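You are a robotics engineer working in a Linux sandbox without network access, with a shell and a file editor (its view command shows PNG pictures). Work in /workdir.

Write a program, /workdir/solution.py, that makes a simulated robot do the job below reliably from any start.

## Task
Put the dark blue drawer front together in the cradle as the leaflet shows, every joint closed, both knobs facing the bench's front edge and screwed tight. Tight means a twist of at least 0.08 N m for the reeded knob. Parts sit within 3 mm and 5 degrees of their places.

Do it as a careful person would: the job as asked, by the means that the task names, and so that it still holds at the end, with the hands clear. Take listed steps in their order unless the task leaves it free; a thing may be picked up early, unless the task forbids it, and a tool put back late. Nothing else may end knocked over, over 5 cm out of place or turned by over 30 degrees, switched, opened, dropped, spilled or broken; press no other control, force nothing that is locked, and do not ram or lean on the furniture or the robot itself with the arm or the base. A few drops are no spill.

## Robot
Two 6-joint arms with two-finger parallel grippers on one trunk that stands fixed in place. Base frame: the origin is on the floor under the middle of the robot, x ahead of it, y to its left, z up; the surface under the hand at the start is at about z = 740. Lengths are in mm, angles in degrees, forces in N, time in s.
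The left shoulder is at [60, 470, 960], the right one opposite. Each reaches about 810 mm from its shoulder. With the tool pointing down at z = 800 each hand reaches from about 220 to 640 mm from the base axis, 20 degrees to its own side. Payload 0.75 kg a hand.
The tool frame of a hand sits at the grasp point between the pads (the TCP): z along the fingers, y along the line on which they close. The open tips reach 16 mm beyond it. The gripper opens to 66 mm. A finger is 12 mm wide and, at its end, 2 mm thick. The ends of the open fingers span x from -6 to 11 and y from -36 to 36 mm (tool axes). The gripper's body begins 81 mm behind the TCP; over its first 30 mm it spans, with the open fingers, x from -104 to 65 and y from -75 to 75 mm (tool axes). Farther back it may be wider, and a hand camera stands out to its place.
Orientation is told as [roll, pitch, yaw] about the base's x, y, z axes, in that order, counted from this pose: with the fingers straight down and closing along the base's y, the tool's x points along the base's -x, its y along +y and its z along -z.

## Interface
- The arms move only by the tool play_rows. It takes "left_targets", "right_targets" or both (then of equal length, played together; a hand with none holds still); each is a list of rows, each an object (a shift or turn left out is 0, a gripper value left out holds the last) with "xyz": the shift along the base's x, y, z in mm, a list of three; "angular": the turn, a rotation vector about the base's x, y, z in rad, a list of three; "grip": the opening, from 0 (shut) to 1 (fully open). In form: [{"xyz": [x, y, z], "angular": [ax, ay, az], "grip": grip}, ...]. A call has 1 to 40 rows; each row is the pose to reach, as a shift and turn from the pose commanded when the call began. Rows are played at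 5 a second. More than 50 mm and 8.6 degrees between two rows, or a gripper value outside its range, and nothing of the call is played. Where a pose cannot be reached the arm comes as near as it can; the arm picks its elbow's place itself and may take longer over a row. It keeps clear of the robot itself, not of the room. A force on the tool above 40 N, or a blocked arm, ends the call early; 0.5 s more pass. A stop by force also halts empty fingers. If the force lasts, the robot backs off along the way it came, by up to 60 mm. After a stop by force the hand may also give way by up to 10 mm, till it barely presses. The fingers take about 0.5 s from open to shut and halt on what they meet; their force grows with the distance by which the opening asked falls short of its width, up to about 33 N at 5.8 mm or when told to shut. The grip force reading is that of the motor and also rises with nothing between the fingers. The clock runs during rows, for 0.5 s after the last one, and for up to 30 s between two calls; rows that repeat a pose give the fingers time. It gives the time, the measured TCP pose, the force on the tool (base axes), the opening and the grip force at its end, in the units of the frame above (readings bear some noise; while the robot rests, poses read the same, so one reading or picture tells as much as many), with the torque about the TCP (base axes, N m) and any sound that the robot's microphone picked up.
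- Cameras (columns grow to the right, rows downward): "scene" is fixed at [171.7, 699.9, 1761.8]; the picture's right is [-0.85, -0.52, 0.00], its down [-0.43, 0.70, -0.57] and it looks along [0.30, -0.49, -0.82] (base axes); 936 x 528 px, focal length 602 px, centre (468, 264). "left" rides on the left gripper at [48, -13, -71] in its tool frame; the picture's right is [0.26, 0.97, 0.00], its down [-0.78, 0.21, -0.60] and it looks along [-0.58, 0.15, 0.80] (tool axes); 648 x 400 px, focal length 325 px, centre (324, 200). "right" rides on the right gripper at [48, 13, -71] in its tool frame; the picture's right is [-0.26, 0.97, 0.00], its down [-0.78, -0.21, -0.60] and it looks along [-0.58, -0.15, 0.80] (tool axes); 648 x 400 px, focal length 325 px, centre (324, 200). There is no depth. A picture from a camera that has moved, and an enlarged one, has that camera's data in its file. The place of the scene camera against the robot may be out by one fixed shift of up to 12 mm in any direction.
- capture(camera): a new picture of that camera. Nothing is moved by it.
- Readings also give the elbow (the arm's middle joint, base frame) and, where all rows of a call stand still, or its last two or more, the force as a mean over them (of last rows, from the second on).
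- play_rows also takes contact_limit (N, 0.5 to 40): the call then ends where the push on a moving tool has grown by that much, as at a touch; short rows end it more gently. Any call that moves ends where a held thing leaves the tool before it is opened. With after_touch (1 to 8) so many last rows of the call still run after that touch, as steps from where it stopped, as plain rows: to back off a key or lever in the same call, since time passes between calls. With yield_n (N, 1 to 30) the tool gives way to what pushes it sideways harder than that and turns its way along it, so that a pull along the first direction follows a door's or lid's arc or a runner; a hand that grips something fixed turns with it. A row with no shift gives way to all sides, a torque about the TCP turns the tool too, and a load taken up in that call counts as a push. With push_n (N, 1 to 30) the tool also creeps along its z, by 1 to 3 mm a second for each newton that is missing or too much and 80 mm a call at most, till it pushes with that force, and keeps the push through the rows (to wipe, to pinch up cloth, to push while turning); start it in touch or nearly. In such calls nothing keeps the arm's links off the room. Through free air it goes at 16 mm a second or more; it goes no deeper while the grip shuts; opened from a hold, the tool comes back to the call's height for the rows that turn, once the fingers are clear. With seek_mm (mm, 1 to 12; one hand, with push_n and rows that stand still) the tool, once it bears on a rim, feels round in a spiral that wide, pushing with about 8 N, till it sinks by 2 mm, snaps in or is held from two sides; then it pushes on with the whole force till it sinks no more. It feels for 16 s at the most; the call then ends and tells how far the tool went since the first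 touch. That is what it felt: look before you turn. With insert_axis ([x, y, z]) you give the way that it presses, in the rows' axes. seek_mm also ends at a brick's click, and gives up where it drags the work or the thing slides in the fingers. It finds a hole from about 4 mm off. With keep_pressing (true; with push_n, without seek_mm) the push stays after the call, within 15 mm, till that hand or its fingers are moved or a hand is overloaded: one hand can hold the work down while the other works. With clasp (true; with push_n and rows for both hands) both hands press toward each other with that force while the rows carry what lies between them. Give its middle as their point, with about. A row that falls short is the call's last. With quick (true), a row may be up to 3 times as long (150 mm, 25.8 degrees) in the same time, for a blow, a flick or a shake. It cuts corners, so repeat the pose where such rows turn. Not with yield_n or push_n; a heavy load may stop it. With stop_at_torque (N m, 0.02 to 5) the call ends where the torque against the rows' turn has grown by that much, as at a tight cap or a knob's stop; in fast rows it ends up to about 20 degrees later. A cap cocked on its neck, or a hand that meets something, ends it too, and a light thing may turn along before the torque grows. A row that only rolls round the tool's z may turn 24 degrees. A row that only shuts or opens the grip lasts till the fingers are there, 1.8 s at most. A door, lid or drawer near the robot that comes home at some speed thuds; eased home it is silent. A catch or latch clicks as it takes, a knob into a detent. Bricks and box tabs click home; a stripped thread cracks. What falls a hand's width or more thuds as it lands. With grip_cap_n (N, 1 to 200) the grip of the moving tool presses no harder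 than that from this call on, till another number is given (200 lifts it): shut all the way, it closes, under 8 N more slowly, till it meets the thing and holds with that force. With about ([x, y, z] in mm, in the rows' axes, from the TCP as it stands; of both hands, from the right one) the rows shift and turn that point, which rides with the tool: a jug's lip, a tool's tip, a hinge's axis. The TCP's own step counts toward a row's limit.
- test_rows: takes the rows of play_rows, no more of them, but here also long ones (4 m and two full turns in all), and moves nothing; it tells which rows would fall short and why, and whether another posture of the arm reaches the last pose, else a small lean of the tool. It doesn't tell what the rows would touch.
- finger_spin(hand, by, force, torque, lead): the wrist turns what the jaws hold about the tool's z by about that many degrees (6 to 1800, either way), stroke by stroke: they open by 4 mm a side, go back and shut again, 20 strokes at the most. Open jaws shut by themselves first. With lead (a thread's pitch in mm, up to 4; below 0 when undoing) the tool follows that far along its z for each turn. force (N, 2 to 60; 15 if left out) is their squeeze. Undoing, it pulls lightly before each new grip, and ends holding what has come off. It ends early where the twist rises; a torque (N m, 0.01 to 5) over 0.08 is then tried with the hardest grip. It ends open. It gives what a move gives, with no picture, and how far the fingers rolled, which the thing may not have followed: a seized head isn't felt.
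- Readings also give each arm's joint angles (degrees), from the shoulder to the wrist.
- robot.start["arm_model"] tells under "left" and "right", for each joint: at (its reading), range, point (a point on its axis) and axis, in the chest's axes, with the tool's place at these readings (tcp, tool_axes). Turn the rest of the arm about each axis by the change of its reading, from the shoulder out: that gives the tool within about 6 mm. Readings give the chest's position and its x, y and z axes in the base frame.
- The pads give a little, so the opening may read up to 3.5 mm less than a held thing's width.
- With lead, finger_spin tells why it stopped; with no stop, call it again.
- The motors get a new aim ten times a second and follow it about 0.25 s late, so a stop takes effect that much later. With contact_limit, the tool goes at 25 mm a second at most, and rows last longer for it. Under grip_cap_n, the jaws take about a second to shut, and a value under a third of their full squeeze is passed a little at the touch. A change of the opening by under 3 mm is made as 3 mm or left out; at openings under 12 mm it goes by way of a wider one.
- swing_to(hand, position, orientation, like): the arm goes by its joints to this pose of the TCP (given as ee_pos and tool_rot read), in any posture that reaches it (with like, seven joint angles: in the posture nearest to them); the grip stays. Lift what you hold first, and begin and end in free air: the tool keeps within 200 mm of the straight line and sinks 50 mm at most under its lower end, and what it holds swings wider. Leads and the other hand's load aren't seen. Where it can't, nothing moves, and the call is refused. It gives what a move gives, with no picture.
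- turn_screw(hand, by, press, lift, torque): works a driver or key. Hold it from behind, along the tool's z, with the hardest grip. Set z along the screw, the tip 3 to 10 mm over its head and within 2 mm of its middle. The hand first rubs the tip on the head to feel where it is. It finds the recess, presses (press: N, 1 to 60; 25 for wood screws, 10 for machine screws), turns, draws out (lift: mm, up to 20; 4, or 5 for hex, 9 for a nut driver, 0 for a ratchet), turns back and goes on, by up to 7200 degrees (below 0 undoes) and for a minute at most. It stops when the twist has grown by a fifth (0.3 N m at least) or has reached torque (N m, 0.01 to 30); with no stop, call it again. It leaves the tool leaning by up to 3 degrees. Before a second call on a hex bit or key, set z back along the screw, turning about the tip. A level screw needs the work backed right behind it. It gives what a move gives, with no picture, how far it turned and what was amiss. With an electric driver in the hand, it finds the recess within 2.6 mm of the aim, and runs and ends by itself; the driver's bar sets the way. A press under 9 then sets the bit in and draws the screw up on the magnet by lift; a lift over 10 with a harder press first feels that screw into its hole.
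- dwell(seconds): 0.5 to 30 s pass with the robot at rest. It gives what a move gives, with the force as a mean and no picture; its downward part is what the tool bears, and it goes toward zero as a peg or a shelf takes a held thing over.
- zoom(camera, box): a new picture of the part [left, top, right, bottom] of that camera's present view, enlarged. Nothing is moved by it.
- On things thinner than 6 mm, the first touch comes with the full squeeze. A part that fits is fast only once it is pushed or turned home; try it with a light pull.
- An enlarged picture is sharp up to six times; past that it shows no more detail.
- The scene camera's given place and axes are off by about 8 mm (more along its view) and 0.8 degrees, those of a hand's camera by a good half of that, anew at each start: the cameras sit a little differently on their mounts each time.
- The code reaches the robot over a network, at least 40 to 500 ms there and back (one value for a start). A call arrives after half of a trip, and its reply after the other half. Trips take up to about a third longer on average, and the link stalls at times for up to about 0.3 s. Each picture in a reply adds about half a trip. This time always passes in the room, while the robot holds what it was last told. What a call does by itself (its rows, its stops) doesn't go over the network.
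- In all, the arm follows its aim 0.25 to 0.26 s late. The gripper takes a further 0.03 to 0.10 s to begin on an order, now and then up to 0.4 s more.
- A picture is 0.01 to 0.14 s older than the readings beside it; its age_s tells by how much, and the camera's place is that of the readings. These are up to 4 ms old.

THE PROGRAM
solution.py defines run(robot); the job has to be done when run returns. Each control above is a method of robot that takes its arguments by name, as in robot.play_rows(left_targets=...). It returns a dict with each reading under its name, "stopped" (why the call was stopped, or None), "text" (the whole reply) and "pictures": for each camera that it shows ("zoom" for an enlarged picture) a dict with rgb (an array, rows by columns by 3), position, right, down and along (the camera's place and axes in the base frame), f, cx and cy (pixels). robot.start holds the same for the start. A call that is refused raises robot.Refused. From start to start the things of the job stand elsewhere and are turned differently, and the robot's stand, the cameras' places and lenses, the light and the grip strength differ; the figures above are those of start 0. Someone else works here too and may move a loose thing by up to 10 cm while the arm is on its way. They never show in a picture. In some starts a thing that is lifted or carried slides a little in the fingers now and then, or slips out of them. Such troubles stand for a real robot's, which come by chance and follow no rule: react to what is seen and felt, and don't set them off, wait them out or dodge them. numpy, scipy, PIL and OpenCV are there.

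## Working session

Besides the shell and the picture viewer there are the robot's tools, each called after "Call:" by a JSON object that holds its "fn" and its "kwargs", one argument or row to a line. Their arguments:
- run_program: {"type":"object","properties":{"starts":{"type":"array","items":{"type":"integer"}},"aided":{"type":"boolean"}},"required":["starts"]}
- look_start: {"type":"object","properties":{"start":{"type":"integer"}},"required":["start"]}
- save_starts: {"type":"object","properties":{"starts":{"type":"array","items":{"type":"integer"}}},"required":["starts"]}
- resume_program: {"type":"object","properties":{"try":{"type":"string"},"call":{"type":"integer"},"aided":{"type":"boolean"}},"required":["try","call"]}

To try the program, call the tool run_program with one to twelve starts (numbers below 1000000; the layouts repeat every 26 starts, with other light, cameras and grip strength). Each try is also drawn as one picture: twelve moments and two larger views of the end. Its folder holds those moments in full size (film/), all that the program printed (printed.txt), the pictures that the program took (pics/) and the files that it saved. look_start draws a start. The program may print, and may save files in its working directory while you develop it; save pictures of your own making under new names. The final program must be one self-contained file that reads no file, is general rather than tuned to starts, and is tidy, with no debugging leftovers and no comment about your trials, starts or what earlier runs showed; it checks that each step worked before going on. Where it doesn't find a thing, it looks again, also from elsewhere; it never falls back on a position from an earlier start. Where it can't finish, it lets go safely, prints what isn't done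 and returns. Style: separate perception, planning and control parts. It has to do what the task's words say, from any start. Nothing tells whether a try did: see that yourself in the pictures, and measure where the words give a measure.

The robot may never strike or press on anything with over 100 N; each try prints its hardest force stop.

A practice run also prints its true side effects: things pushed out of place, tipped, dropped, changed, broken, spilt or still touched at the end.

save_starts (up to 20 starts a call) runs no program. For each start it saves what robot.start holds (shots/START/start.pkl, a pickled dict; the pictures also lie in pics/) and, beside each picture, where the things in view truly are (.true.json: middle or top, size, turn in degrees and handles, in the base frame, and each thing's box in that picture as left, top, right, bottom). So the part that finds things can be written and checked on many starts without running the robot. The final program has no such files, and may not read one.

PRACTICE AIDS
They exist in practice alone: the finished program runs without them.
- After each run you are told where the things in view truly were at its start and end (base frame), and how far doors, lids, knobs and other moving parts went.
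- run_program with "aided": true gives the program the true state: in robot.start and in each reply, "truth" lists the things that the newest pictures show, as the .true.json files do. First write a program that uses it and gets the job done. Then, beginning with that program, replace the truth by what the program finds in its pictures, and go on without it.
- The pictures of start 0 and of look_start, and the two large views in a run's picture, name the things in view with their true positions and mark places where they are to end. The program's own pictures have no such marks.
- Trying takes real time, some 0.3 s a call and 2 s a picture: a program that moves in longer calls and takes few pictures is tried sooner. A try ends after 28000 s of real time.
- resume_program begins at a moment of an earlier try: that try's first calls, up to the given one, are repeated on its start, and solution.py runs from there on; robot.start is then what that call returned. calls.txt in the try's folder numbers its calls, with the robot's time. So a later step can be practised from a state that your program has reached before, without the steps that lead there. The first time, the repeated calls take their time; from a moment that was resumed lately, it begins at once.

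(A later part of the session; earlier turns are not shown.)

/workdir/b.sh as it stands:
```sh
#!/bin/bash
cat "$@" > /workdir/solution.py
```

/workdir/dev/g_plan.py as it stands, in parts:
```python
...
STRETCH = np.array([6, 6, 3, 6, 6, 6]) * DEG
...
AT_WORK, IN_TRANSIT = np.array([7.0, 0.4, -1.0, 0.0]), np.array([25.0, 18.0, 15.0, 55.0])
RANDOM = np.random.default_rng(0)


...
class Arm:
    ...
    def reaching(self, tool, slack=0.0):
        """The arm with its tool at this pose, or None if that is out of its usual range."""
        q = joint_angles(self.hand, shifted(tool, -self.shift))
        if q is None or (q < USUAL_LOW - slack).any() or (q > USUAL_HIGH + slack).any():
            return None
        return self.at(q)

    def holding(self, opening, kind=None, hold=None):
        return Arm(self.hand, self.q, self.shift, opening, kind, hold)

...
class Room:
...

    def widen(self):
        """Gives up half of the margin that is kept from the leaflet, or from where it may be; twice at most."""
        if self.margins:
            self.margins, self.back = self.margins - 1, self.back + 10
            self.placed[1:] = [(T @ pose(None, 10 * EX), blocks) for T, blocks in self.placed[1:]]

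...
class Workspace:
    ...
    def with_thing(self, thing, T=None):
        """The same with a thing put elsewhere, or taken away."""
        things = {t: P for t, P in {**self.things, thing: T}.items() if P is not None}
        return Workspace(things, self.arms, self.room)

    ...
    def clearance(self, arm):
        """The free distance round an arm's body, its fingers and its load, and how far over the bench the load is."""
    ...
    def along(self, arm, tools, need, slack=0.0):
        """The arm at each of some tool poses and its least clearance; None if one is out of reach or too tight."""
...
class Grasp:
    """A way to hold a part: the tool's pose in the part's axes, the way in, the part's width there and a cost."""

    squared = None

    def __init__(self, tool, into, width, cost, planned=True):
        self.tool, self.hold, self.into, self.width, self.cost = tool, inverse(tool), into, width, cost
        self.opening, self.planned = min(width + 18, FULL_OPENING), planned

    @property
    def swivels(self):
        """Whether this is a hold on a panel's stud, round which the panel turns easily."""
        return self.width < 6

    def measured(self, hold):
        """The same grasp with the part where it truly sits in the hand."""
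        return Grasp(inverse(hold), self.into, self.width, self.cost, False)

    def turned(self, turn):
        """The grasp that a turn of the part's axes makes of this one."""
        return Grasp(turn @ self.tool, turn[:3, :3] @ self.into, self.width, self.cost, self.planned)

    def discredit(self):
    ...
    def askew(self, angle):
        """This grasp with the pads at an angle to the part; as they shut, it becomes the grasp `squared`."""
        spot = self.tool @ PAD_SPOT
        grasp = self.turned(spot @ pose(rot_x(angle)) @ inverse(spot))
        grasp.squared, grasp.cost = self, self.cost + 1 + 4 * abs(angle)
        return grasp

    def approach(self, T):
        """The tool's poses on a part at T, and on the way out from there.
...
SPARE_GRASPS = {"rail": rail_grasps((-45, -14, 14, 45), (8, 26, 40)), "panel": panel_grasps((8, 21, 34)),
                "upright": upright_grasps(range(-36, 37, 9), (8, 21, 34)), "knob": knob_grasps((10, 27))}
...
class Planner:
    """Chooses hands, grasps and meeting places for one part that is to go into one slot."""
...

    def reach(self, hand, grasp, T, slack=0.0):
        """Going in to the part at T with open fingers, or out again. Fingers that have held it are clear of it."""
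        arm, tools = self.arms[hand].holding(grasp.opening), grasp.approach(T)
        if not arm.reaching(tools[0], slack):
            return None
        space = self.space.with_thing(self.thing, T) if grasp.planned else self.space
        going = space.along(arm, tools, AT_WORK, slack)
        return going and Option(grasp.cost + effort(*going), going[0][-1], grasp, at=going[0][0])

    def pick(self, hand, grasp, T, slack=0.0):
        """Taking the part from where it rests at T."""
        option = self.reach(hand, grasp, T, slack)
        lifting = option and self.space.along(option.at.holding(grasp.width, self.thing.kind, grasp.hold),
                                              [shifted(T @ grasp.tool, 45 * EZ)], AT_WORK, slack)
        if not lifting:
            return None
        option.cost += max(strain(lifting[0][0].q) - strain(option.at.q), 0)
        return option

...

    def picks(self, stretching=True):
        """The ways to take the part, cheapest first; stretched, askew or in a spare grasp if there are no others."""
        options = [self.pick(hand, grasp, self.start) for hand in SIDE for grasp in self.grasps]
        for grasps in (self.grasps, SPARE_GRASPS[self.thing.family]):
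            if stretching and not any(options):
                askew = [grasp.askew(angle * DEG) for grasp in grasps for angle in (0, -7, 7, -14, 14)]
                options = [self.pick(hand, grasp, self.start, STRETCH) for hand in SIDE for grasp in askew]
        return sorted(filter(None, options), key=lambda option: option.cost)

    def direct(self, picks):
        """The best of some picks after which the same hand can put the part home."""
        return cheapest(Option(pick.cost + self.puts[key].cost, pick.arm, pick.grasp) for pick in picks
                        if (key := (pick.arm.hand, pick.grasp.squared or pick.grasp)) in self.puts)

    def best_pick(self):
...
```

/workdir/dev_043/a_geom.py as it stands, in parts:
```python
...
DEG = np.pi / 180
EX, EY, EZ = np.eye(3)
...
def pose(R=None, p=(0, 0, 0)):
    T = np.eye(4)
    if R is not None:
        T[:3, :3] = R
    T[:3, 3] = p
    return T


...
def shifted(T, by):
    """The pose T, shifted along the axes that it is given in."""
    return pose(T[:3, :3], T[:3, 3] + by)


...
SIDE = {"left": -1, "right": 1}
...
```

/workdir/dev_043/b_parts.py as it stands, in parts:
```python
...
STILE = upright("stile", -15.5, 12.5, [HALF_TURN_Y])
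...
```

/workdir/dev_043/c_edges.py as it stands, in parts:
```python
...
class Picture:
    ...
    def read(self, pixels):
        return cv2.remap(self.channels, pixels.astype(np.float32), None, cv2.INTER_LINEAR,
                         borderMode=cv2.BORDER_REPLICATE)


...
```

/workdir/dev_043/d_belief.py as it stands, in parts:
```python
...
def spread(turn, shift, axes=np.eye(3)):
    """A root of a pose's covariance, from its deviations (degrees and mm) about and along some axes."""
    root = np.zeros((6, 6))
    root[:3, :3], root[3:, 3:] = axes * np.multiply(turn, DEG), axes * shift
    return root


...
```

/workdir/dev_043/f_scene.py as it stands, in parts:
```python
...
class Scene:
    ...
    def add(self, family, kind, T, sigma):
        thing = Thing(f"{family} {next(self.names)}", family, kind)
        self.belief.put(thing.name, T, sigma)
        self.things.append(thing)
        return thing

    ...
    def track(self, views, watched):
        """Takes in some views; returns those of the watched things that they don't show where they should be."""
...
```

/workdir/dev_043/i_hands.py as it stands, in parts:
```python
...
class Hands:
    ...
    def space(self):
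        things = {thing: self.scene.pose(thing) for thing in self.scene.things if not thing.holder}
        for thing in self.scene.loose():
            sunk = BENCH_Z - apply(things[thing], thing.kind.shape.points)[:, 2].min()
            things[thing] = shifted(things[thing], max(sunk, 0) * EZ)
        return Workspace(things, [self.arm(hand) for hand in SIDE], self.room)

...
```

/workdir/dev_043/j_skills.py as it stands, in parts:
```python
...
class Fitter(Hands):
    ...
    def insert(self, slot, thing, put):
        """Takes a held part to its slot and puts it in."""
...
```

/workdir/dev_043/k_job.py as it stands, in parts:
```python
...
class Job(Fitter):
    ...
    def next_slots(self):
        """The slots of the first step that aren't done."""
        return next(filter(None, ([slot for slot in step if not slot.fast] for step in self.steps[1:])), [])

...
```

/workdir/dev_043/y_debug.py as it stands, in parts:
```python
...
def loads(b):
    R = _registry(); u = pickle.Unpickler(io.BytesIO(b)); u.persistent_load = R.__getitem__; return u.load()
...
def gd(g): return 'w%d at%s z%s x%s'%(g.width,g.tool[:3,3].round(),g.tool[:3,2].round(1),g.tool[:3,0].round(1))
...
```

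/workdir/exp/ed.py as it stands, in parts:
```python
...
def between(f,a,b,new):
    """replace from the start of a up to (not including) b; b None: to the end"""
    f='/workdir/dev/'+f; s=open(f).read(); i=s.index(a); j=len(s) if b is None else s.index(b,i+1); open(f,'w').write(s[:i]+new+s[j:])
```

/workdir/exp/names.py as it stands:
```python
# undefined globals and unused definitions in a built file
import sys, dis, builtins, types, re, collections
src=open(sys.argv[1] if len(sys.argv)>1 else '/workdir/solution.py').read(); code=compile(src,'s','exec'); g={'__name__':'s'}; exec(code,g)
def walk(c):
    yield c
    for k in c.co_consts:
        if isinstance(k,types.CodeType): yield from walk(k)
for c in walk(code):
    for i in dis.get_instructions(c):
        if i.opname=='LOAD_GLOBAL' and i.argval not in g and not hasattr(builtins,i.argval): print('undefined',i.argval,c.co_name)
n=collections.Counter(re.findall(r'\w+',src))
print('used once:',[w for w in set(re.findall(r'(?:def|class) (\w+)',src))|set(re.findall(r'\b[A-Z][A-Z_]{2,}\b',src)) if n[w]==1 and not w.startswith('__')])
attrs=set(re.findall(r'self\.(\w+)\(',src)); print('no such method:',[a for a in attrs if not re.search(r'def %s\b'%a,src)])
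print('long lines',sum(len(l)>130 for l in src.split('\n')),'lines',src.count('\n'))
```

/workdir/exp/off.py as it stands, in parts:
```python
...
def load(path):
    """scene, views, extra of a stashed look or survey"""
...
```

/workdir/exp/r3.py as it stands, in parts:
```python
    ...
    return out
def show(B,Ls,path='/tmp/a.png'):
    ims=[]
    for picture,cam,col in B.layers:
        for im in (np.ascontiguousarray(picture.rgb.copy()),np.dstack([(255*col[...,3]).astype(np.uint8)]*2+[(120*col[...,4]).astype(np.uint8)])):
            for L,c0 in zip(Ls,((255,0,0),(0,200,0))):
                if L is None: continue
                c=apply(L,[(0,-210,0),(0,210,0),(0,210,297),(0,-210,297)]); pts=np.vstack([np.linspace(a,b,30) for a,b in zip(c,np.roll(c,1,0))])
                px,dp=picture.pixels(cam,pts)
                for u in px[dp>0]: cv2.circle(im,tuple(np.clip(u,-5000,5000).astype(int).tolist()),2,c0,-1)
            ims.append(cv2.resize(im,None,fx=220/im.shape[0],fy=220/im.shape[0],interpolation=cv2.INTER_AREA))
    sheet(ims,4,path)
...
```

```bash
cd /workdir; cat > exp/m2.py <<'E'
import sys; sys.path.insert(0,'/workdir/exp')
from off import *
job=loads(open('runs/043_start358/state0149_t242.80.pkl','rb').read())
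S0,V,W=load('runs/043_start358/look0148.pkl'); S0.track(V,W); T=S0.pose(W[0])
S=job.scene; t=S.add('upright',STILE,T,spread(1,1))
sp=job.space(); P=Planner(sp,t,job.next_slots()[0]); print(len(P.picks()))
R=[]
for hand in SIDE:
    for g0 in SPARE_GRASPS['upright']:
      for a in (0,-7,7,-14,14):
        g=g0.askew(a*DEG)
        arm=P.arms[hand].holding(g.opening); tools=g.approach(P.start)
        ar=[arm.reaching(x,STRETCH) for x in tools]
        if all(ar):
            s=P.space.with_thing(t,P.start); c=np.min([s.clearance(x) for x in ar],0)[:2]
            up=arm.holding(g.width,STILE,g.hold).reaching(shifted(tools[0],45*EZ),STRETCH)
            R.append((min(c[0]-7,3*(c[1]-0.4)),hand,a,gd(g),c,(ar[0].q/DEG).round(),up and P.space.clearance(up)))
R.sort(key=lambda r:-r[0])
for r in R[:14]: print(*r)
E
python3 exp/m2.py | cut -c1-200
```

```text
0
-4.12651321469518 left 0 w45 at[-10.   0.   1.] z[1.  0.  0.3] x[ 0.3  0.  -1. ] [2.87 0.06] [ 34.  68.  36.  12.  67. -53.] [  8.75  15.41  22.94 285.12]
-4.126589340799924 left 0 w45 at[-10.   0.  18.] z[0.9 0.  0.4] x[ 0.4  0.  -0.9] [2.87 2.57] [ 34.  67.  37.  18.  62. -56.] [ 16.6   26.15  22.94 285.12]
-4.92196016388591 left -7 w45 at[-10.  -1.  10.] z[1.  0.1 0.3] x[ 0.3 -0.  -1. ] [ 2.99 -1.24] [ 37.  63.  45.   7.  57. -49.] [ 18.7   22.72  22.94 285.12]
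-5.071472263490747 left 0 w45 at[-8.  0. 11.] z[0.9 0.  0.4] x[-0.4  0.   0.9] [1.93 1.42] [ 34.  66.  41.  18.  61. 123.] [ 10.21  21.98  22.94 285.12]
-5.457928298469993 left 7 w45 at[-8. -1.  4.] z[1.  0.1 0.1] x[-0.1  0.   1. ] [ 2.3  -1.42] [ 38.  68.  36.   1.  66. 135.] [ 14.06  24.09  22.94 285.12]
-5.8170473766012165 left -7 w45 at[-10.  -1.  19.] z[1.  0.1 0.3] x[ 0.3 -0.  -1. ] [ 1.18 -1.28] [ 37.  65.  41.   6.  59. -48.] [ 23.58  31.67  22.94 285.12]
-6.016956092635448 left 7 w45 at[-8. -1.  3.] z[1.  0.1 0.3] x[-0.3  0.   1. ] [ 2.54 -1.61] [ 36.  62.  48.   7.  55. 130.] [ 11.94  18.03  22.94 285.12]
-6.089920889471664 left 7 w45 at[-8. -1. 12.] z[1.  0.1 0.3] x[-0.3  0.   1. ] [ 0.91 -1.28] [ 37.  64.  44.   7.  57. 131.] [ 13.8   26.95  22.94 285.12]
-6.9040092212949595 left -7 w45 at[-9. -1.  2.] z[1.  0.1 0.1] x[ 0.1 -0.  -1. ] [ 3.53 -1.9 ] [ 38.  67.  37.   1.  66. -45.] [ 20.65  19.98  22.94 285.12]
-6.925288130399032 left 7 w45 at[-10.   1.  15.] z[ 0.8 -0.1  0.6] x[ 0.6  0.  -0.8] [ 0.07 -0.56] [ 29.  68.  41.  36.  61. -71.] [  1.94  20.76  22.94 285.12]
-7.379400772278736 left 0 w45 at[-10.   0.   9.] z[0.9 0.  0.4] x[ 0.4  0.  -0.9] [-0.38  0.79] [ 33.  65.  42.  18.  60. -57.] [  7.83  18.14  22.94 285.12]
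-7.501501219995518 left -7 w45 at[-10.  -1.   1.] z[1.  0.1 0.3] x[ 0.3 -0.  -1. ] [ 4.21 -2.1 ] [ 36.  61.  49.   7.  55. -50.] [  9.73  13.83  22.94 285.12]
-7.604484881225083 left -7 w45 at[-10.  -1.  28.] z[1.  0.1 0.3] x[ 0.3 -0.  -1. ] [-0.6  -1.32] [ 38.  68.  36.   6.  61. -47.] [ 24.89  33.22  22.94 285.12]
-7.968659754994931 left 7 w45 at[-8. -1. 21.] z[1.  0.1 0.3] x[-0.3  0.   1. ] [-0.97 -1.32] [ 38.  66.  39.   6.  59. 132.] [ 14.63  32.06  22.94 285.12]
```

```bash
cd /workdir; python3 - <<'E'
import sys; sys.path.insert(0,'/workdir/exp'); from ed import *
sub('g_plan.py','''RANDOM = np.random.default_rng(0)
''','''CRAMPED = np.array([2.0, 0.4, -1.0, 0.0])
RANDOM = np.random.default_rng(0)
''')
sub('g_plan.py','def reach(self, hand, grasp, T, slack=0.0):','def reach(self, hand, grasp, T, slack=0.0, need=AT_WORK):')
sub('g_plan.py','going = space.along(arm, tools, AT_WORK, slack)','going = space.along(arm, tools, need, slack)')
sub('g_plan.py','def pick(self, hand, grasp, T, slack=0.0):','def pick(self, hand, grasp, T, slack=0.0, need=AT_WORK):')
sub('g_plan.py','option = self.reach(hand, grasp, T, slack)\n','option = self.reach(hand, grasp, T, slack, need)\n')
sub('g_plan.py','[shifted(T @ grasp.tool, 45 * EZ)], AT_WORK, slack)','[shifted(T @ grasp.tool, 45 * EZ)], need, slack)')
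between('g_plan.py','    def picks(self, stretching=True):','    def direct(self, picks):','''    def picks(self, stretching=True):
        """The ways to take the part from where it is, cheapest first; stretched or askew if there are no others.

        Once the room has had to be widened, spare grasps with less clearance are the last resort.
        """
        options = [self.pick(hand, grasp, self.start) for hand in SIDE for grasp in self.grasps]
        resorts = [(self.grasps, AT_WORK)] + [(SPARE_GRASPS[self.thing.family], CRAMPED)] * self.space.room.widened
        for grasps, need in resorts:
            if stretching and not any(options):
                askew = [grasp.askew(angle * DEG) for grasp in grasps for angle in (0, -7, 7, -14, 14)]
                options = [self.pick(hand, grasp, self.start, STRETCH, need) for hand in SIDE for grasp in askew]
        return sorted(filter(None, options), key=lambda option: option.cost)

''')
sub('g_plan.py','''    def widen(self):
''','''    @property
    def widened(self):
        return self.margins < 2

    def widen(self):
''')
E
python3 exp/m2.py | head -1; ./b.sh dev/[a-z]_*.py; cat dev/z_run.py; sed -n 128,134p runs/043_start358/calls.txt | cut -c1-120
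```

```text
1
def run(robot):
    import traceback
    robot,job=restore(robot)
    try:
        job=upgrade(job or Job(robot)); job.SETBACKS=7; job.PIECES_OF_WORK=36
        job.carry_out(); say("END",job.report()); print(job.report())
    except Exception:
        say("CRASH",traceback.format_exc()[-900:]); print(traceback.format_exc().strip().split("\n")[-1]); checkpoint(job)
128 205.6 s play_rows
129 205.7 s capture
130 212.2 s play_rows
131 213.2 s play_rows
132 219.2 s play_rows
133 220.1 s play_rows
134 224.1 s play_rows
```

Call:
{"fn": "resume_program", "kwargs": {
  "try": "043_start358",
  "call": 131
}}

```text
start 358: the program ran to its end; ended at 1142 s after 614 calls; force stops 0; side effects: none; picture: runs/044_start358/film.png
truly, at the start (base frame, mm): frame rail middle [394.0, -3.0, 762.0], turned -91.0 degrees; frame rail middle [324.0, 2.0, 750.0], turned -94.0 degrees; frame stile middle [318.0, 274.0, 750.0], turned 3.0 degrees; frame muntin middle [416.0, 267.0, 750.0], turned 1.0 degrees; frame stile middle [507.0, 285.0, 750.0], turned 6.0 degrees; infill panel middle [365.0, -313.0, 764.0], turned -90.0 degrees; infill panel middle [462.0, -470.0, 750.0], turned -22.0 degrees; reeded knob middle [511.0, 437.0, 754.0], turned -14.0 degrees; reeded knob middle [587.0, -122.0, 754.0], turned 123.0 degrees
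truly, at the end (base frame, mm): frame rail middle [471.0, -9.0, 774.0], turned -90.0 degrees; frame rail middle [472.0, -9.0, 920.0], turned -90.0 degrees; frame stile middle [472.0, 149.0, 847.0], turned -90.0 degrees; frame muntin middle [472.0, -9.0, 847.0], turned -90.0 degrees; frame stile middle [472.0, -166.0, 847.0], turned 90.0 degrees; infill panel middle [466.0, -87.0, 846.0], turned -90.0 degrees; infill panel middle [466.0, 71.0, 846.0], turned -90.0 degrees; reeded knob middle [453.0, 71.0, 846.0], turned -90.0 degrees; reeded knob middle [453.0, -87.0, 846.0], turned -90.0 degrees; leaflet middle [653.0, 363.0, 873.0], turned -90.0 degrees
resumed /workdir/runs/043_start358/state0131_t213.20.pkl
Setback: no part for the right stile can be taken
Setback: the rail isn't where it should be
The drawer front is done.
```

```bash
cd /workdir; grep "SETBACK\|PICK\|PASS\|INSERT\|INSPECT\|TIGHT True\|LAY\|END\|!\|survey" runs/044_start358/log.txt | cut -c1-230; ./b.sh dev/[a-k]_*.py; python3 exp/names.py
```

```text
[146 235] survey tied 8 of 8 ra8[329   7 750] ra11[478  -3 775] pa16[ 373 -308  758] pa19[ 472 -465  743] cr27[478  -3 740] kn31[514 446 740] kn35[ 389 -176  740] st48[478 154 847] mu73[440 331 750] mu85[557  87 750] [] 3s
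[149 242] SETBACK Setback('no part for the right stile can be taken') ['fill']
[149 242] PICK upright 85 left w45 at[-8.  0. 11.] z[0.9 0.  0.4] x[-0.4  0.   0.9] cost 6.8 q [ 33.  61.  42.  18.  65. 124.] right stile
[158 260] PASS upright 85 w20 at[ 0.  4. 34.] z[ 0.  0. -1.] x[ 0. -1.  0.] cost 1.1 [374.4 -90.6 881. ]
[172 278] INSERT right stile right cost 0.0 q [ 37.  36.  60.  -0.  84. -53.]
[201 313] PICK upright 73 left w45 at[-7.  0. -8.] z[0.9 0.  0.5] x[-0.5  0.   0.9] cost 0.6 q [  5.  24. 116.  40.  44.  65.] muntin
[210 332] INSERT muntin left cost 0.3 q [ 65.  45.  71. -75.  57. 106.]
[242 367] PICK panel 16 right w5 at[-21.  -0.   6.] z[ 1.   0.  -0.3] x[-0.3  0.  -1. ] cost 0.1 q [ 24.  25. 104.   6.  65.  20.] right panel
[251 386] INSERT right panel right cost 0.1 q [ 62.  24.  95. -89.  58. 114.]
[287 436] PICK panel 19 right w5 at[-20.  -3.   8.] z[ 0.9  0.2 -0.4] x[-0.5  0.3 -0.8] cost 0.9 q [ 10.  42.  80. -16.  82. -31.] left panel
[295 451] INSERT left panel right cost 0.6 q [ 67.  45.  50. -63.  56. 103.]
[331 497] PICK rail 8 left w45 at[-10.  -0.   0.] z[0.9 0.3 0. ] x[ 0.3 -0.9  0. ] cost 3.4 q [ 55.  37.  88.  18.  40. -50.] top rail
[339 518]   ! play_rows stopped in row 6 (left hand): the held thing left the tool; the commanded pose is now the measured one | stopped in row 6 (left hand): the held thing left the tool; the commanded pose is now the measured on
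[339 518] SETBACK Lost("the rail isn't where it should be") ['fill', 'pick', 'glide', 'follow']
[354 536] survey tied 8 of 8 ra11[476  -2 775] pa16[478 -82 846] pa19[476  78 846] cr27[476  -2 740] kn31[511 446 740] kn35[ 389 -175  740] st48[476 156 847] mu73[476  -2 847] st85[ 478 -160  848] ra93[330   5 750] [] 3s
[357 545] PICK rail 93 right w45 at[-8.  7.  0.] z[ 0.9 -0.3  0. ] x[-0.3 -0.9  0. ] cost 3.3 q [ 56.  37.  88.  15.  38. 139.] top rail
[366 561] PASS rail 93 w20 at[  0. -27. -14.] z[0.  0.5 0.9] x[ 0.  -0.9  0.5] cost 2.5 [373.5  58.2 895.3]
[382 595] INSERT top rail left cost 0.0 q [ 41.  38.  52.  22.  69. -53.]
[417 627] PICK knob 31 left w30 at[-30.   2.   1.] z[ 0.9 -0.3 -0.2] x[0.3 0.8 0.5] cost 0.5 q [ -5.  26. 107.  28.  39. -75.] left knob
[425 642] INSERT left knob left cost 0.2 q [  63.   32.  114. -124.   57.   34.]
[536 824] TIGHT True
[550 855] INSPECT [] [] 0.7 [-0.4 -1.   0.4] [ 0.2 -1.4  1. ] [ 0.4 -1.3  0.4] [ 0.3 -1.1  0.5] [ 0.1  0.4 -0.4] [ 0.3 -2.8 -1. ] [ 0.7 -1.2  0.1] [-0.4 -0.7 -0.7]
[551 856] PICK knob 35 right w30 at[-30.  -1.  -2.] z[0.9 0.2 0.3] x[ 0.3 -0.5 -0.8] cost 0.5 q [ 52.  32.  95. -23.  59. 114.] right knob
[559 870] INSERT right knob right cost 0.2 q [ 68.  39.  93. -85.  69. -82.]
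[729 1105] TIGHT True
[741 1130] INSPECT [] [] 0.7 [-0.7  0.3  0.4] [-0.2  0.2  0. ] [-0.5  0.5  0.8] [-0.1 -0.4  0.6] [-0.5  2.5 -0.5] [-0.6 -0.7 -0.7] [0.7 0.9 0. ] [-0.7  2.  -0.5] [-0.5  1.7 -0.5]
[745 1142] END The drawer front is done.
used once: ['BORDER_REPLICATE', 'BORDER_CONSTANT', 'OPENBLAS_NUM_THREADS']
no such method: []
long lines 0 lines 3407
```

```bash
cd /workdir; rm -rf dev_045; cp -r dev dev_045; cp solution.py dev_045/solution_final.py; python3 -m py_compile solution.py && echo ok; grep -n -i "debug\|open(\|pickle\|start[0-9]\|trial" solution.py | head; ls runs | grep -E "start(38[0-9]|39[0-9])$"
```

```text
ok
```

Call:
{"fn": "run_program", "kwargs": {
  "starts": [380,381,382,383,384,385,386,387,388,389,390,391]
}}

```text
start 380: the program ran to its end; ended at 1122 s after 681 calls; force stops 0; side effects: none; picture: runs/045_start380/film.png
truly, at the start (base frame, mm): frame rail middle [393.0, 62.0, 762.0], turned -94.0 degrees; frame rail middle [313.0, 112.0, 750.0], turned -92.0 degrees; frame stile middle [343.0, 397.0, 750.0], turned -3.0 degrees; frame muntin middle [421.0, 447.0, 750.0], turned -7.0 degrees; frame stile middle [533.0, 366.0, 750.0], turned 15.0 degrees; infill panel middle [365.0, -213.0, 764.0], turned -90.0 degrees; infill panel middle [570.0, -189.0, 761.0], turned 100.0 degrees; reeded knob middle [468.0, 593.0, 754.0], turned -141.0 degrees; reeded knob middle [327.0, -321.0, 754.0], turned -168.0 degrees; leaflet middle [735.0, 353.0, 873.0], turned -78.0 degrees
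truly, at the end (base frame, mm): frame rail middle [471.0, 91.0, 774.0], turned -90.0 degrees; frame rail middle [472.0, 91.0, 920.0], turned -90.0 degrees; frame stile middle [472.0, -66.0, 847.0], turned 90.0 degrees; frame muntin middle [472.0, 91.0, 847.0], turned 90.0 degrees; frame stile middle [472.0, 249.0, 847.0], turned -90.0 degrees; infill panel middle [466.0, 12.0, 846.0], turned -90.0 degrees; infill panel middle [466.0, 169.0, 846.0], turned 90.0 degrees; reeded knob middle [453.0, 169.0, 846.0], turned 90.0 degrees; reeded knob middle [453.0, 12.0, 846.0], turned 90.0 degrees
The drawer front is done.

start 381: the program ran to its end; ended at 992 s after 735 calls; force stops 0; side effects: none; picture: runs/045_start381/film.png
truly, at the start (base frame, mm): frame rail middle [600.0, 159.0, 762.0], turned 74.0 degrees; frame rail middle [365.0, 112.0, 750.0], turned -95.0 degrees; frame stile middle [320.0, 387.0, 750.0], turned 0.0 degrees; frame muntin middle [393.0, 400.0, 750.0], turned -7.0 degrees; frame stile middle [522.0, 445.0, 750.0], turned 6.0 degrees; infill panel middle [354.0, -201.0, 764.0], turned 10.0 degrees; infill panel middle [592.0, -159.0, 758.0], turned 104.0 degrees; reeded knob middle [439.0, 533.0, 754.0], turned -100.0 degrees; reeded knob middle [402.0, -359.0, 754.0], turned -5.0 degrees
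truly, at the end (base frame, mm): frame rail middle [471.0, 89.0, 774.0], turned 90.0 degrees; frame rail middle [472.0, 90.0, 920.0], turned -90.0 degrees; frame stile middle [472.0, -68.0, 847.0], turned 90.0 degrees; frame muntin middle [472.0, 90.0, 847.0], turned 90.0 degrees; frame stile middle [472.0, 247.0, 847.0], turned -90.0 degrees; infill panel middle [465.0, 11.0, 846.0], turned -90.0 degrees; infill panel middle [465.0, 169.0, 846.0], turned 90.0 degrees; reeded knob middle [453.0, 169.0, 846.0], turned -90.0 degrees; reeded knob middle [453.0, 11.0, 846.0], turned 90.0 degrees
The drawer front is done.

start 382: the program ran to its end; ended at 1142 s after 708 calls; force stops 0; side effects: none; picture: runs/045_start382/film.png
truly, at the start (base frame, mm): frame rail middle [389.0, 127.0, 762.0], turned -90.0 degrees; frame rail middle [320.0, 105.0, 750.0], turned -93.0 degrees; frame stile middle [307.0, 418.0, 750.0], turned 0.0 degrees; frame muntin middle [391.0, 420.0, 750.0], turned 10.0 degrees; frame stile middle [491.0, 388.0, 750.0], turned -1.0 degrees; infill panel middle [460.0, -204.0, 764.0], turned 4.0 degrees; infill panel middle [615.0, 53.0, 750.0], turned 130.0 degrees; reeded knob middle [322.0, 531.0, 754.0], turned 39.0 degrees; reeded knob middle [331.0, -314.0, 754.0], turned -2.0 degrees; leaflet middle [675.0, 398.0, 873.0], turned -100.0 degrees
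truly, at the end (base frame, mm): frame rail middle [472.0, 91.0, 774.0], turned -90.0 degrees; frame rail middle [472.0, 91.0, 920.0], turned -90.0 degrees; frame stile middle [472.0, -66.0, 847.0], turned 90.0 degrees; frame muntin middle [472.0, 91.0, 847.0], turned 90.0 degrees; frame stile middle [472.0, 249.0, 847.0], turned -90.0 degrees; infill panel middle [466.0, 12.0, 846.0], turned 90.0 degrees; infill panel middle [466.0, 170.0, 846.0], turned 90.0 degrees; reeded knob middle [453.0, 170.0, 846.0], turned 90.0 degrees; reeded knob middle [453.0, 12.0, 846.0], turned 90.0 degrees; leaflet middle [675.0, 398.0, 873.0], turned -100.0 degrees
The drawer front is done.

start 383: the program ran to its end; ended at 1054 s after 718 calls; force stops 0; side effects: none; picture: runs/045_start383/film.png
truly, at the start (base frame, mm): frame rail middle [387.0, 94.0, 762.0], turned -93.0 degrees; frame rail middle [321.0, 118.0, 750.0], turned -88.0 degrees; frame stile middle [330.0, 432.0, 750.0], turned 9.0 degrees; frame muntin middle [404.0, 407.0, 750.0], turned 0.0 degrees; frame stile middle [483.0, 393.0, 750.0], turned -4.0 degrees; infill panel middle [395.0, -183.0, 764.0], turned 77.0 degrees; infill panel middle [613.0, -118.0, 750.0], turned 97.0 degrees; reeded knob middle [439.0, 603.0, 754.0], turned 174.0 degrees; reeded knob middle [398.0, -341.0, 754.0], turned -59.0 degrees; leaflet middle [644.0, 482.0, 873.0], turned -84.0 degrees
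truly, at the end (base frame, mm): frame rail middle [471.0, 91.0, 774.0], turned -90.0 degrees; frame rail middle [472.0, 91.0, 920.0], turned -90.0 degrees; frame stile middle [472.0, 249.0, 847.0], turned -90.0 degrees; frame muntin middle [472.0, 91.0, 847.0], turned -90.0 degrees; frame stile middle [472.0, -66.0, 847.0], turned 90.0 degrees; infill panel middle [466.0, 13.0, 846.0], turned -90.0 degrees; infill panel middle [466.0, 170.0, 846.0], turned 90.0 degrees; reeded knob middle [453.0, 170.0, 846.0], turned 90.0 degrees; reeded knob middle [453.0, 13.0, 846.0], turned -90.0 degrees; leaflet middle [644.0, 482.0, 873.0], turned -84.0 degrees
The drawer front is done.

start 384: the program ran to its end; ended at 1199 s after 872 calls; force stops 0; side effects: none; picture: runs/045_start384/film.png
truly, at the start (base frame, mm): frame rail middle [394.0, -2.0, 762.0], turned -91.0 degrees; frame rail middle [324.0, 2.0, 750.0], turned -94.0 degrees; frame stile middle [318.0, 274.0, 750.0], turned 3.0 degrees; frame muntin middle [416.0, 267.0, 750.0], turned 1.0 degrees; frame stile middle [507.0, 285.0, 750.0], turned 6.0 degrees; infill panel middle [365.0, -313.0, 764.0], turned -90.0 degrees; infill panel middle [462.0, -470.0, 750.0], turned -22.0 degrees; reeded knob middle [511.0, 438.0, 754.0], turned -14.0 degrees; reeded knob middle [587.0, -121.0, 754.0], turned 123.0 degrees; leaflet middle [653.0, 363.0, 873.0], turned -90.0 degrees
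truly, at the end (base frame, mm): frame rail middle [471.0, -11.0, 774.0], turned -90.0 degrees; frame rail middle [472.0, -11.0, 920.0], turned -90.0 degrees; frame stile middle [472.0, 147.0, 847.0], turned -90.0 degrees; frame muntin middle [472.0, -11.0, 847.0], turned -90.0 degrees; frame stile middle [472.0, -168.0, 847.0], turned 90.0 degrees; infill panel middle [465.0, 67.0, 846.0], turned -90.0 degrees; infill panel middle [466.0, -91.0, 846.0], turned -90.0 degrees; reeded knob middle [453.0, 67.0, 846.0], turned 91.0 degrees; reeded knob middle [453.0, -91.0, 846.0], turned -90.0 degrees; leaflet middle [653.0, 363.0, 873.0], turned -90.0 degrees
Setback: the upright isn't where it should be
Setback: the upright isn't where it should be
The drawer front is done.

start 385: the program ran to its end; ended at 991 s after 693 calls; force stops 0; side effects: none; picture: runs/045_start385/film.png
truly, at the start (base frame, mm): frame rail middle [395.0, 8.0, 762.0], turned -88.0 degrees; frame rail middle [319.0, 68.0, 750.0], turned -89.0 degrees; frame stile middle [311.0, 355.0, 750.0], turned 4.0 degrees; frame muntin middle [401.0, 299.0, 750.0], turned -13.0 degrees; frame stile middle [485.0, 354.0, 750.0], turned 6.0 degrees; infill panel middle [409.0, -350.0, 759.0], turned -39.0 degrees; infill panel middle [600.0, -136.0, 750.0], turned 83.0 degrees; reeded knob middle [339.0, 466.0, 754.0], turned -54.0 degrees; reeded knob middle [578.0, -353.0, 754.0], turned -40.0 degrees
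truly, at the end (base frame, mm): frame rail middle [471.0, 41.0, 774.0], turned -90.0 degrees; frame rail middle [472.0, 41.0, 920.0], turned -90.0 degrees; frame stile middle [472.0, -116.0, 847.0], turned 90.0 degrees; frame muntin middle [472.0, 41.0, 847.0], turned -90.0 degrees; frame stile middle [472.0, 199.0, 847.0], turned -90.0 degrees; infill panel middle [465.0, -37.0, 846.0], turned -90.0 degrees; infill panel middle [465.0, 121.0, 846.0], turned 90.0 degrees; reeded knob middle [453.0, 121.0, 846.0], turned -90.0 degrees; reeded knob middle [453.0, -37.0, 846.0], turned 90.0 degrees
The drawer front is done.

start 386: the program ran to its end; ended at 1320 s after 813 calls; force stops 0; side effects: none; picture: runs/045_start386/film.png
truly, at the start (base frame, mm): frame rail middle [387.0, 83.0, 762.0], turned -91.0 degrees; frame rail middle [316.0, 51.0, 750.0], turned -90.0 degrees; frame stile middle [315.0, 365.0, 750.0], turned -5.0 degrees; frame muntin middle [398.0, 365.0, 750.0], turned 9.0 degrees; frame stile middle [500.0, 415.0, 750.0], turned 7.0 degrees; infill panel middle [365.0, -213.0, 764.0], turned -90.0 degrees; infill panel middle [603.0, 58.0, 750.0], turned -171.0 degrees; reeded knob middle [379.0, 576.0, 754.0], turned 165.0 degrees; reeded knob middle [419.0, -369.0, 754.0], turned 92.0 degrees; leaflet middle [706.0, 468.0, 873.0], turned -94.0 degrees
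truly, at the end (base frame, mm): frame rail middle [471.0, 91.0, 774.0], turned -90.0 degrees; frame rail middle [472.0, 92.0, 920.0], turned -90.0 degrees; frame stile middle [472.0, -66.0, 847.0], turned 90.0 degrees; frame muntin middle [472.0, 91.0, 847.0], turned -90.0 degrees; frame stile middle [472.0, 249.0, 847.0], turned -90.0 degrees; infill panel middle [466.0, 12.0, 846.0], turned -90.0 degrees; infill panel middle [466.0, 170.0, 846.0], turned -90.0 degrees; reeded knob middle [453.0, 170.0, 846.0], turned 90.0 degrees; reeded knob middle [453.0, 12.0, 846.0], turned -90.0 degrees; leaflet middle [706.0, 468.0, 873.0], turned -94.0 degrees
Setback: the knob isn't where it should be
Setback: the knob isn't where it should be
Setback: the knob isn't where it should be
The drawer front is done.

start 387: the program ran to its end; ended at 1151 s after 776 calls; force stops 0; side effects: none; picture: runs/045_start387/film.png
truly, at the start (base frame, mm): frame rail middle [411.0, -13.0, 762.0], turned -90.0 degrees; frame rail middle [336.0, 0.0, 750.0], turned -89.0 degrees; frame stile middle [322.0, 303.0, 750.0], turned 4.0 degrees; frame muntin middle [428.0, 277.0, 750.0], turned -4.0 degrees; frame stile middle [533.0, 311.0, 750.0], turned 0.0 degrees; infill panel middle [353.0, -293.0, 764.0], turned 12.0 degrees; infill panel middle [533.0, -38.0, 759.0], turned -96.0 degrees; reeded knob middle [393.0, 507.0, 754.0], turned -58.0 degrees; reeded knob middle [511.0, -404.0, 754.0], turned 102.0 degrees
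truly, at the end (base frame, mm): frame rail middle [471.0, -11.0, 774.0], turned -90.0 degrees; frame rail middle [472.0, -11.0, 920.0], turned -90.0 degrees; frame stile middle [472.0, -169.0, 847.0], turned 90.0 degrees; frame muntin middle [472.0, -11.0, 847.0], turned -90.0 degrees; frame stile middle [472.0, 146.0, 847.0], turned -90.0 degrees; infill panel middle [466.0, -89.0, 846.0], turned -90.0 degrees; infill panel middle [466.0, 67.0, 846.0], turned 90.0 degrees; reeded knob middle [453.0, 67.0, 846.0], turned 90.0 degrees; reeded knob middle [453.0, -89.0, 846.0], turned 90.0 degrees
The drawer front is done.

start 388: the program ran to its end; ended at 973 s after 652 calls; force stops 0; side effects: none; picture: runs/045_start388/film.png
truly, at the start (base frame, mm): frame rail middle [394.0, 118.0, 762.0], turned -85.0 degrees; frame rail middle [320.0, 106.0, 750.0], turned -89.0 degrees; frame stile middle [315.0, 426.0, 750.0], turned 1.0 degrees; frame muntin middle [403.0, 399.0, 750.0], turned 0.0 degrees; frame stile middle [475.0, 386.0, 750.0], turned -3.0 degrees; infill panel middle [419.0, -188.0, 764.0], turned 70.0 degrees; infill panel middle [606.0, -174.0, 758.0], turned -35.0 degrees; reeded knob middle [478.0, 506.0, 754.0], turned 159.0 degrees; reeded knob middle [411.0, -347.0, 754.0], turned 102.0 degrees
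truly, at the end (base frame, mm): frame rail middle [472.0, 89.0, 774.0], turned -90.0 degrees; frame rail middle [472.0, 89.0, 920.0], turned -90.0 degrees; frame stile middle [472.0, 247.0, 847.0], turned -90.0 degrees; frame muntin middle [472.0, 89.0, 847.0], turned -90.0 degrees; frame stile middle [472.0, -69.0, 847.0], turned 90.0 degrees; infill panel middle [466.0, 10.0, 846.0], turned 90.0 degrees; infill panel middle [465.0, 168.0, 846.0], turned -90.0 degrees; reeded knob middle [453.0, 168.0, 846.0], turned -90.0 degrees; reeded knob middle [453.0, 10.0, 846.0], turned -90.0 degrees
Setback: the knob isn't where it should be
The drawer front is done.

start 389: the program ran to its end; ended at 893 s after 650 calls; force stops 0; side effects: none; picture: runs/045_start389/film.png
truly, at the start (base frame, mm): frame rail middle [460.0, 58.0, 762.0], turned 94.0 degrees; frame rail middle [375.0, 105.0, 750.0], turned -88.0 degrees; frame stile middle [373.0, 394.0, 750.0], turned -1.0 degrees; frame muntin middle [484.0, 393.0, 750.0], turned 16.0 degrees; frame stile middle [641.0, 321.0, 750.0], turned 21.0 degrees; infill panel middle [415.0, -213.0, 764.0], turned -90.0 degrees; infill panel middle [664.0, -210.0, 757.0], turned 48.0 degrees; reeded knob middle [503.0, 503.0, 754.0], turned -25.0 degrees; reeded knob middle [375.0, -323.0, 754.0], turned -97.0 degrees
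truly, at the end (base frame, mm): frame rail middle [522.0, 91.0, 774.0], turned 90.0 degrees; frame rail middle [522.0, 91.0, 920.0], turned -90.0 degrees; frame stile middle [522.0, 249.0, 847.0], turned -90.0 degrees; frame muntin middle [522.0, 91.0, 847.0], turned -90.0 degrees; frame stile middle [522.0, -66.0, 847.0], turned 90.0 degrees; infill panel middle [516.0, 13.0, 846.0], turned 90.0 degrees; infill panel middle [516.0, 170.0, 846.0], turned 90.0 degrees; reeded knob middle [503.0, 170.0, 846.0], turned 90.0 degrees; reeded knob middle [503.0, 13.0, 846.0], turned 90.0 degrees
The drawer front is done.

start 390: the program ran to its end; ended at 1116 s after 798 calls; force stops 0; side effects: none; picture: runs/045_start390/film.png
truly, at the start (base frame, mm): frame rail middle [394.0, 100.0, 762.0], turned -88.0 degrees; frame rail middle [310.0, 102.0, 750.0], turned -88.0 degrees; frame stile middle [320.0, 384.0, 750.0], turned 2.0 degrees; frame muntin middle [412.0, 423.0, 750.0], turned 5.0 degrees; frame stile middle [496.0, 386.0, 750.0], turned 1.0 degrees; infill panel middle [569.0, -10.0, 756.0], turned 87.0 degrees; infill panel middle [391.0, -352.0, 750.0], turned 55.0 degrees; reeded knob middle [557.0, 390.0, 754.0], turned 169.0 degrees; reeded knob middle [459.0, -139.0, 754.0], turned -161.0 degrees
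truly, at the end (base frame, mm): frame rail middle [472.0, 91.0, 774.0], turned -90.0 degrees; frame rail middle [472.0, 91.0, 920.0], turned -90.0 degrees; frame stile middle [472.0, -67.0, 847.0], turned 90.0 degrees; frame muntin middle [472.0, 91.0, 847.0], turned -90.0 degrees; frame stile middle [472.0, 249.0, 847.0], turned -90.0 degrees; infill panel middle [466.0, 171.0, 846.0], turned -90.0 degrees; infill panel middle [466.0, 13.0, 846.0], turned -90.0 degrees; reeded knob middle [453.0, 171.0, 846.0], turned 90.0 degrees; reeded knob middle [453.0, 13.0, 846.0], turned 90.0 degrees
The drawer front is done.

start 391: the program ran to its end; ended at 1167 s after 829 calls; force stops 0; side effects: none; picture: runs/045_start391/film.png
truly, at the start (base frame, mm): frame rail middle [387.0, 77.0, 762.0], turned -87.0 degrees; frame rail middle [307.0, 30.0, 750.0], turned -91.0 degrees; frame stile middle [332.0, 392.0, 750.0], turned 1.0 degrees; frame muntin middle [438.0, 382.0, 750.0], turned 31.0 degrees; frame stile middle [566.0, 350.0, 750.0], turned 29.0 degrees; infill panel middle [494.0, 74.0, 762.0], turned -173.0 degrees; infill panel middle [588.0, -144.0, 758.0], turned 125.0 degrees; reeded knob middle [377.0, 525.0, 754.0], turned 35.0 degrees; reeded knob middle [424.0, -332.0, 754.0], turned 141.0 degrees
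truly, at the end (base frame, mm): frame rail middle [471.0, 91.0, 774.0], turned -90.0 degrees; frame rail middle [472.0, 92.0, 920.0], turned -90.0 degrees; frame stile middle [472.0, -66.0, 847.0], turned 90.0 degrees; frame muntin middle [472.0, 91.0, 847.0], turned -90.0 degrees; frame stile middle [471.0, 249.0, 847.0], turned -90.0 degrees; infill panel middle [465.0, 171.0, 846.0], turned -90.0 degrees; infill panel middle [465.0, 13.0, 846.0], turned -90.0 degrees; reeded knob middle [453.0, 171.0, 846.0], turned -90.0 degrees; reeded knob middle [453.0, 13.0, 846.0], turned -90.0 degrees
Setback: the hand doesn't get to the knob
Setback: the hand doesn't get to the knob
The drawer front is done.
```

```bash
cd /workdir; cmp solution.py dev_045/solution_final.py && echo "solution.py = tested clean build"; ls runs/045_start386 runs/045_start386/film; grep -v "play_rows$\|capture$\|zoom$" runs/045_start38[468]/calls.txt runs/045_start391/calls.txt | head; python3 - <<'E'
import glob,cv2,numpy as np
ims=[]
for d in sorted(glob.glob('/workdir/runs/045_start*')):
    im=cv2.imread(sorted(glob.glob(d+'/film/*.png'))[-1]); h,w=im.shape[:2]
    im=cv2.resize(im[int(.22*h):int(.92*h),int(.17*w):int(.83*w)],(560,334),interpolation=cv2.INTER_AREA); cv2.putText(im,d[-3:],(6,22),0,0.7,(0,255,255),2); ims.append(im)
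cv2.imwrite('/tmp/a.png',np.vstack([np.hstack(ims[k:k+3]) for k in range(0,12,3)]))
E
```

```text
solution.py = tested clean build
runs/045_start386:
calls.txt
film
film.png
pics
printed.txt
solution.py

runs/045_start386/film:
00_0s.png
01_49s.png
02_98s.png
03_148s.png
04_236s.png
05_358s.png
06_562s.png
07_782s.png
08_914s.png
09_981s.png
10_1174s.png
11_1320s.png
```

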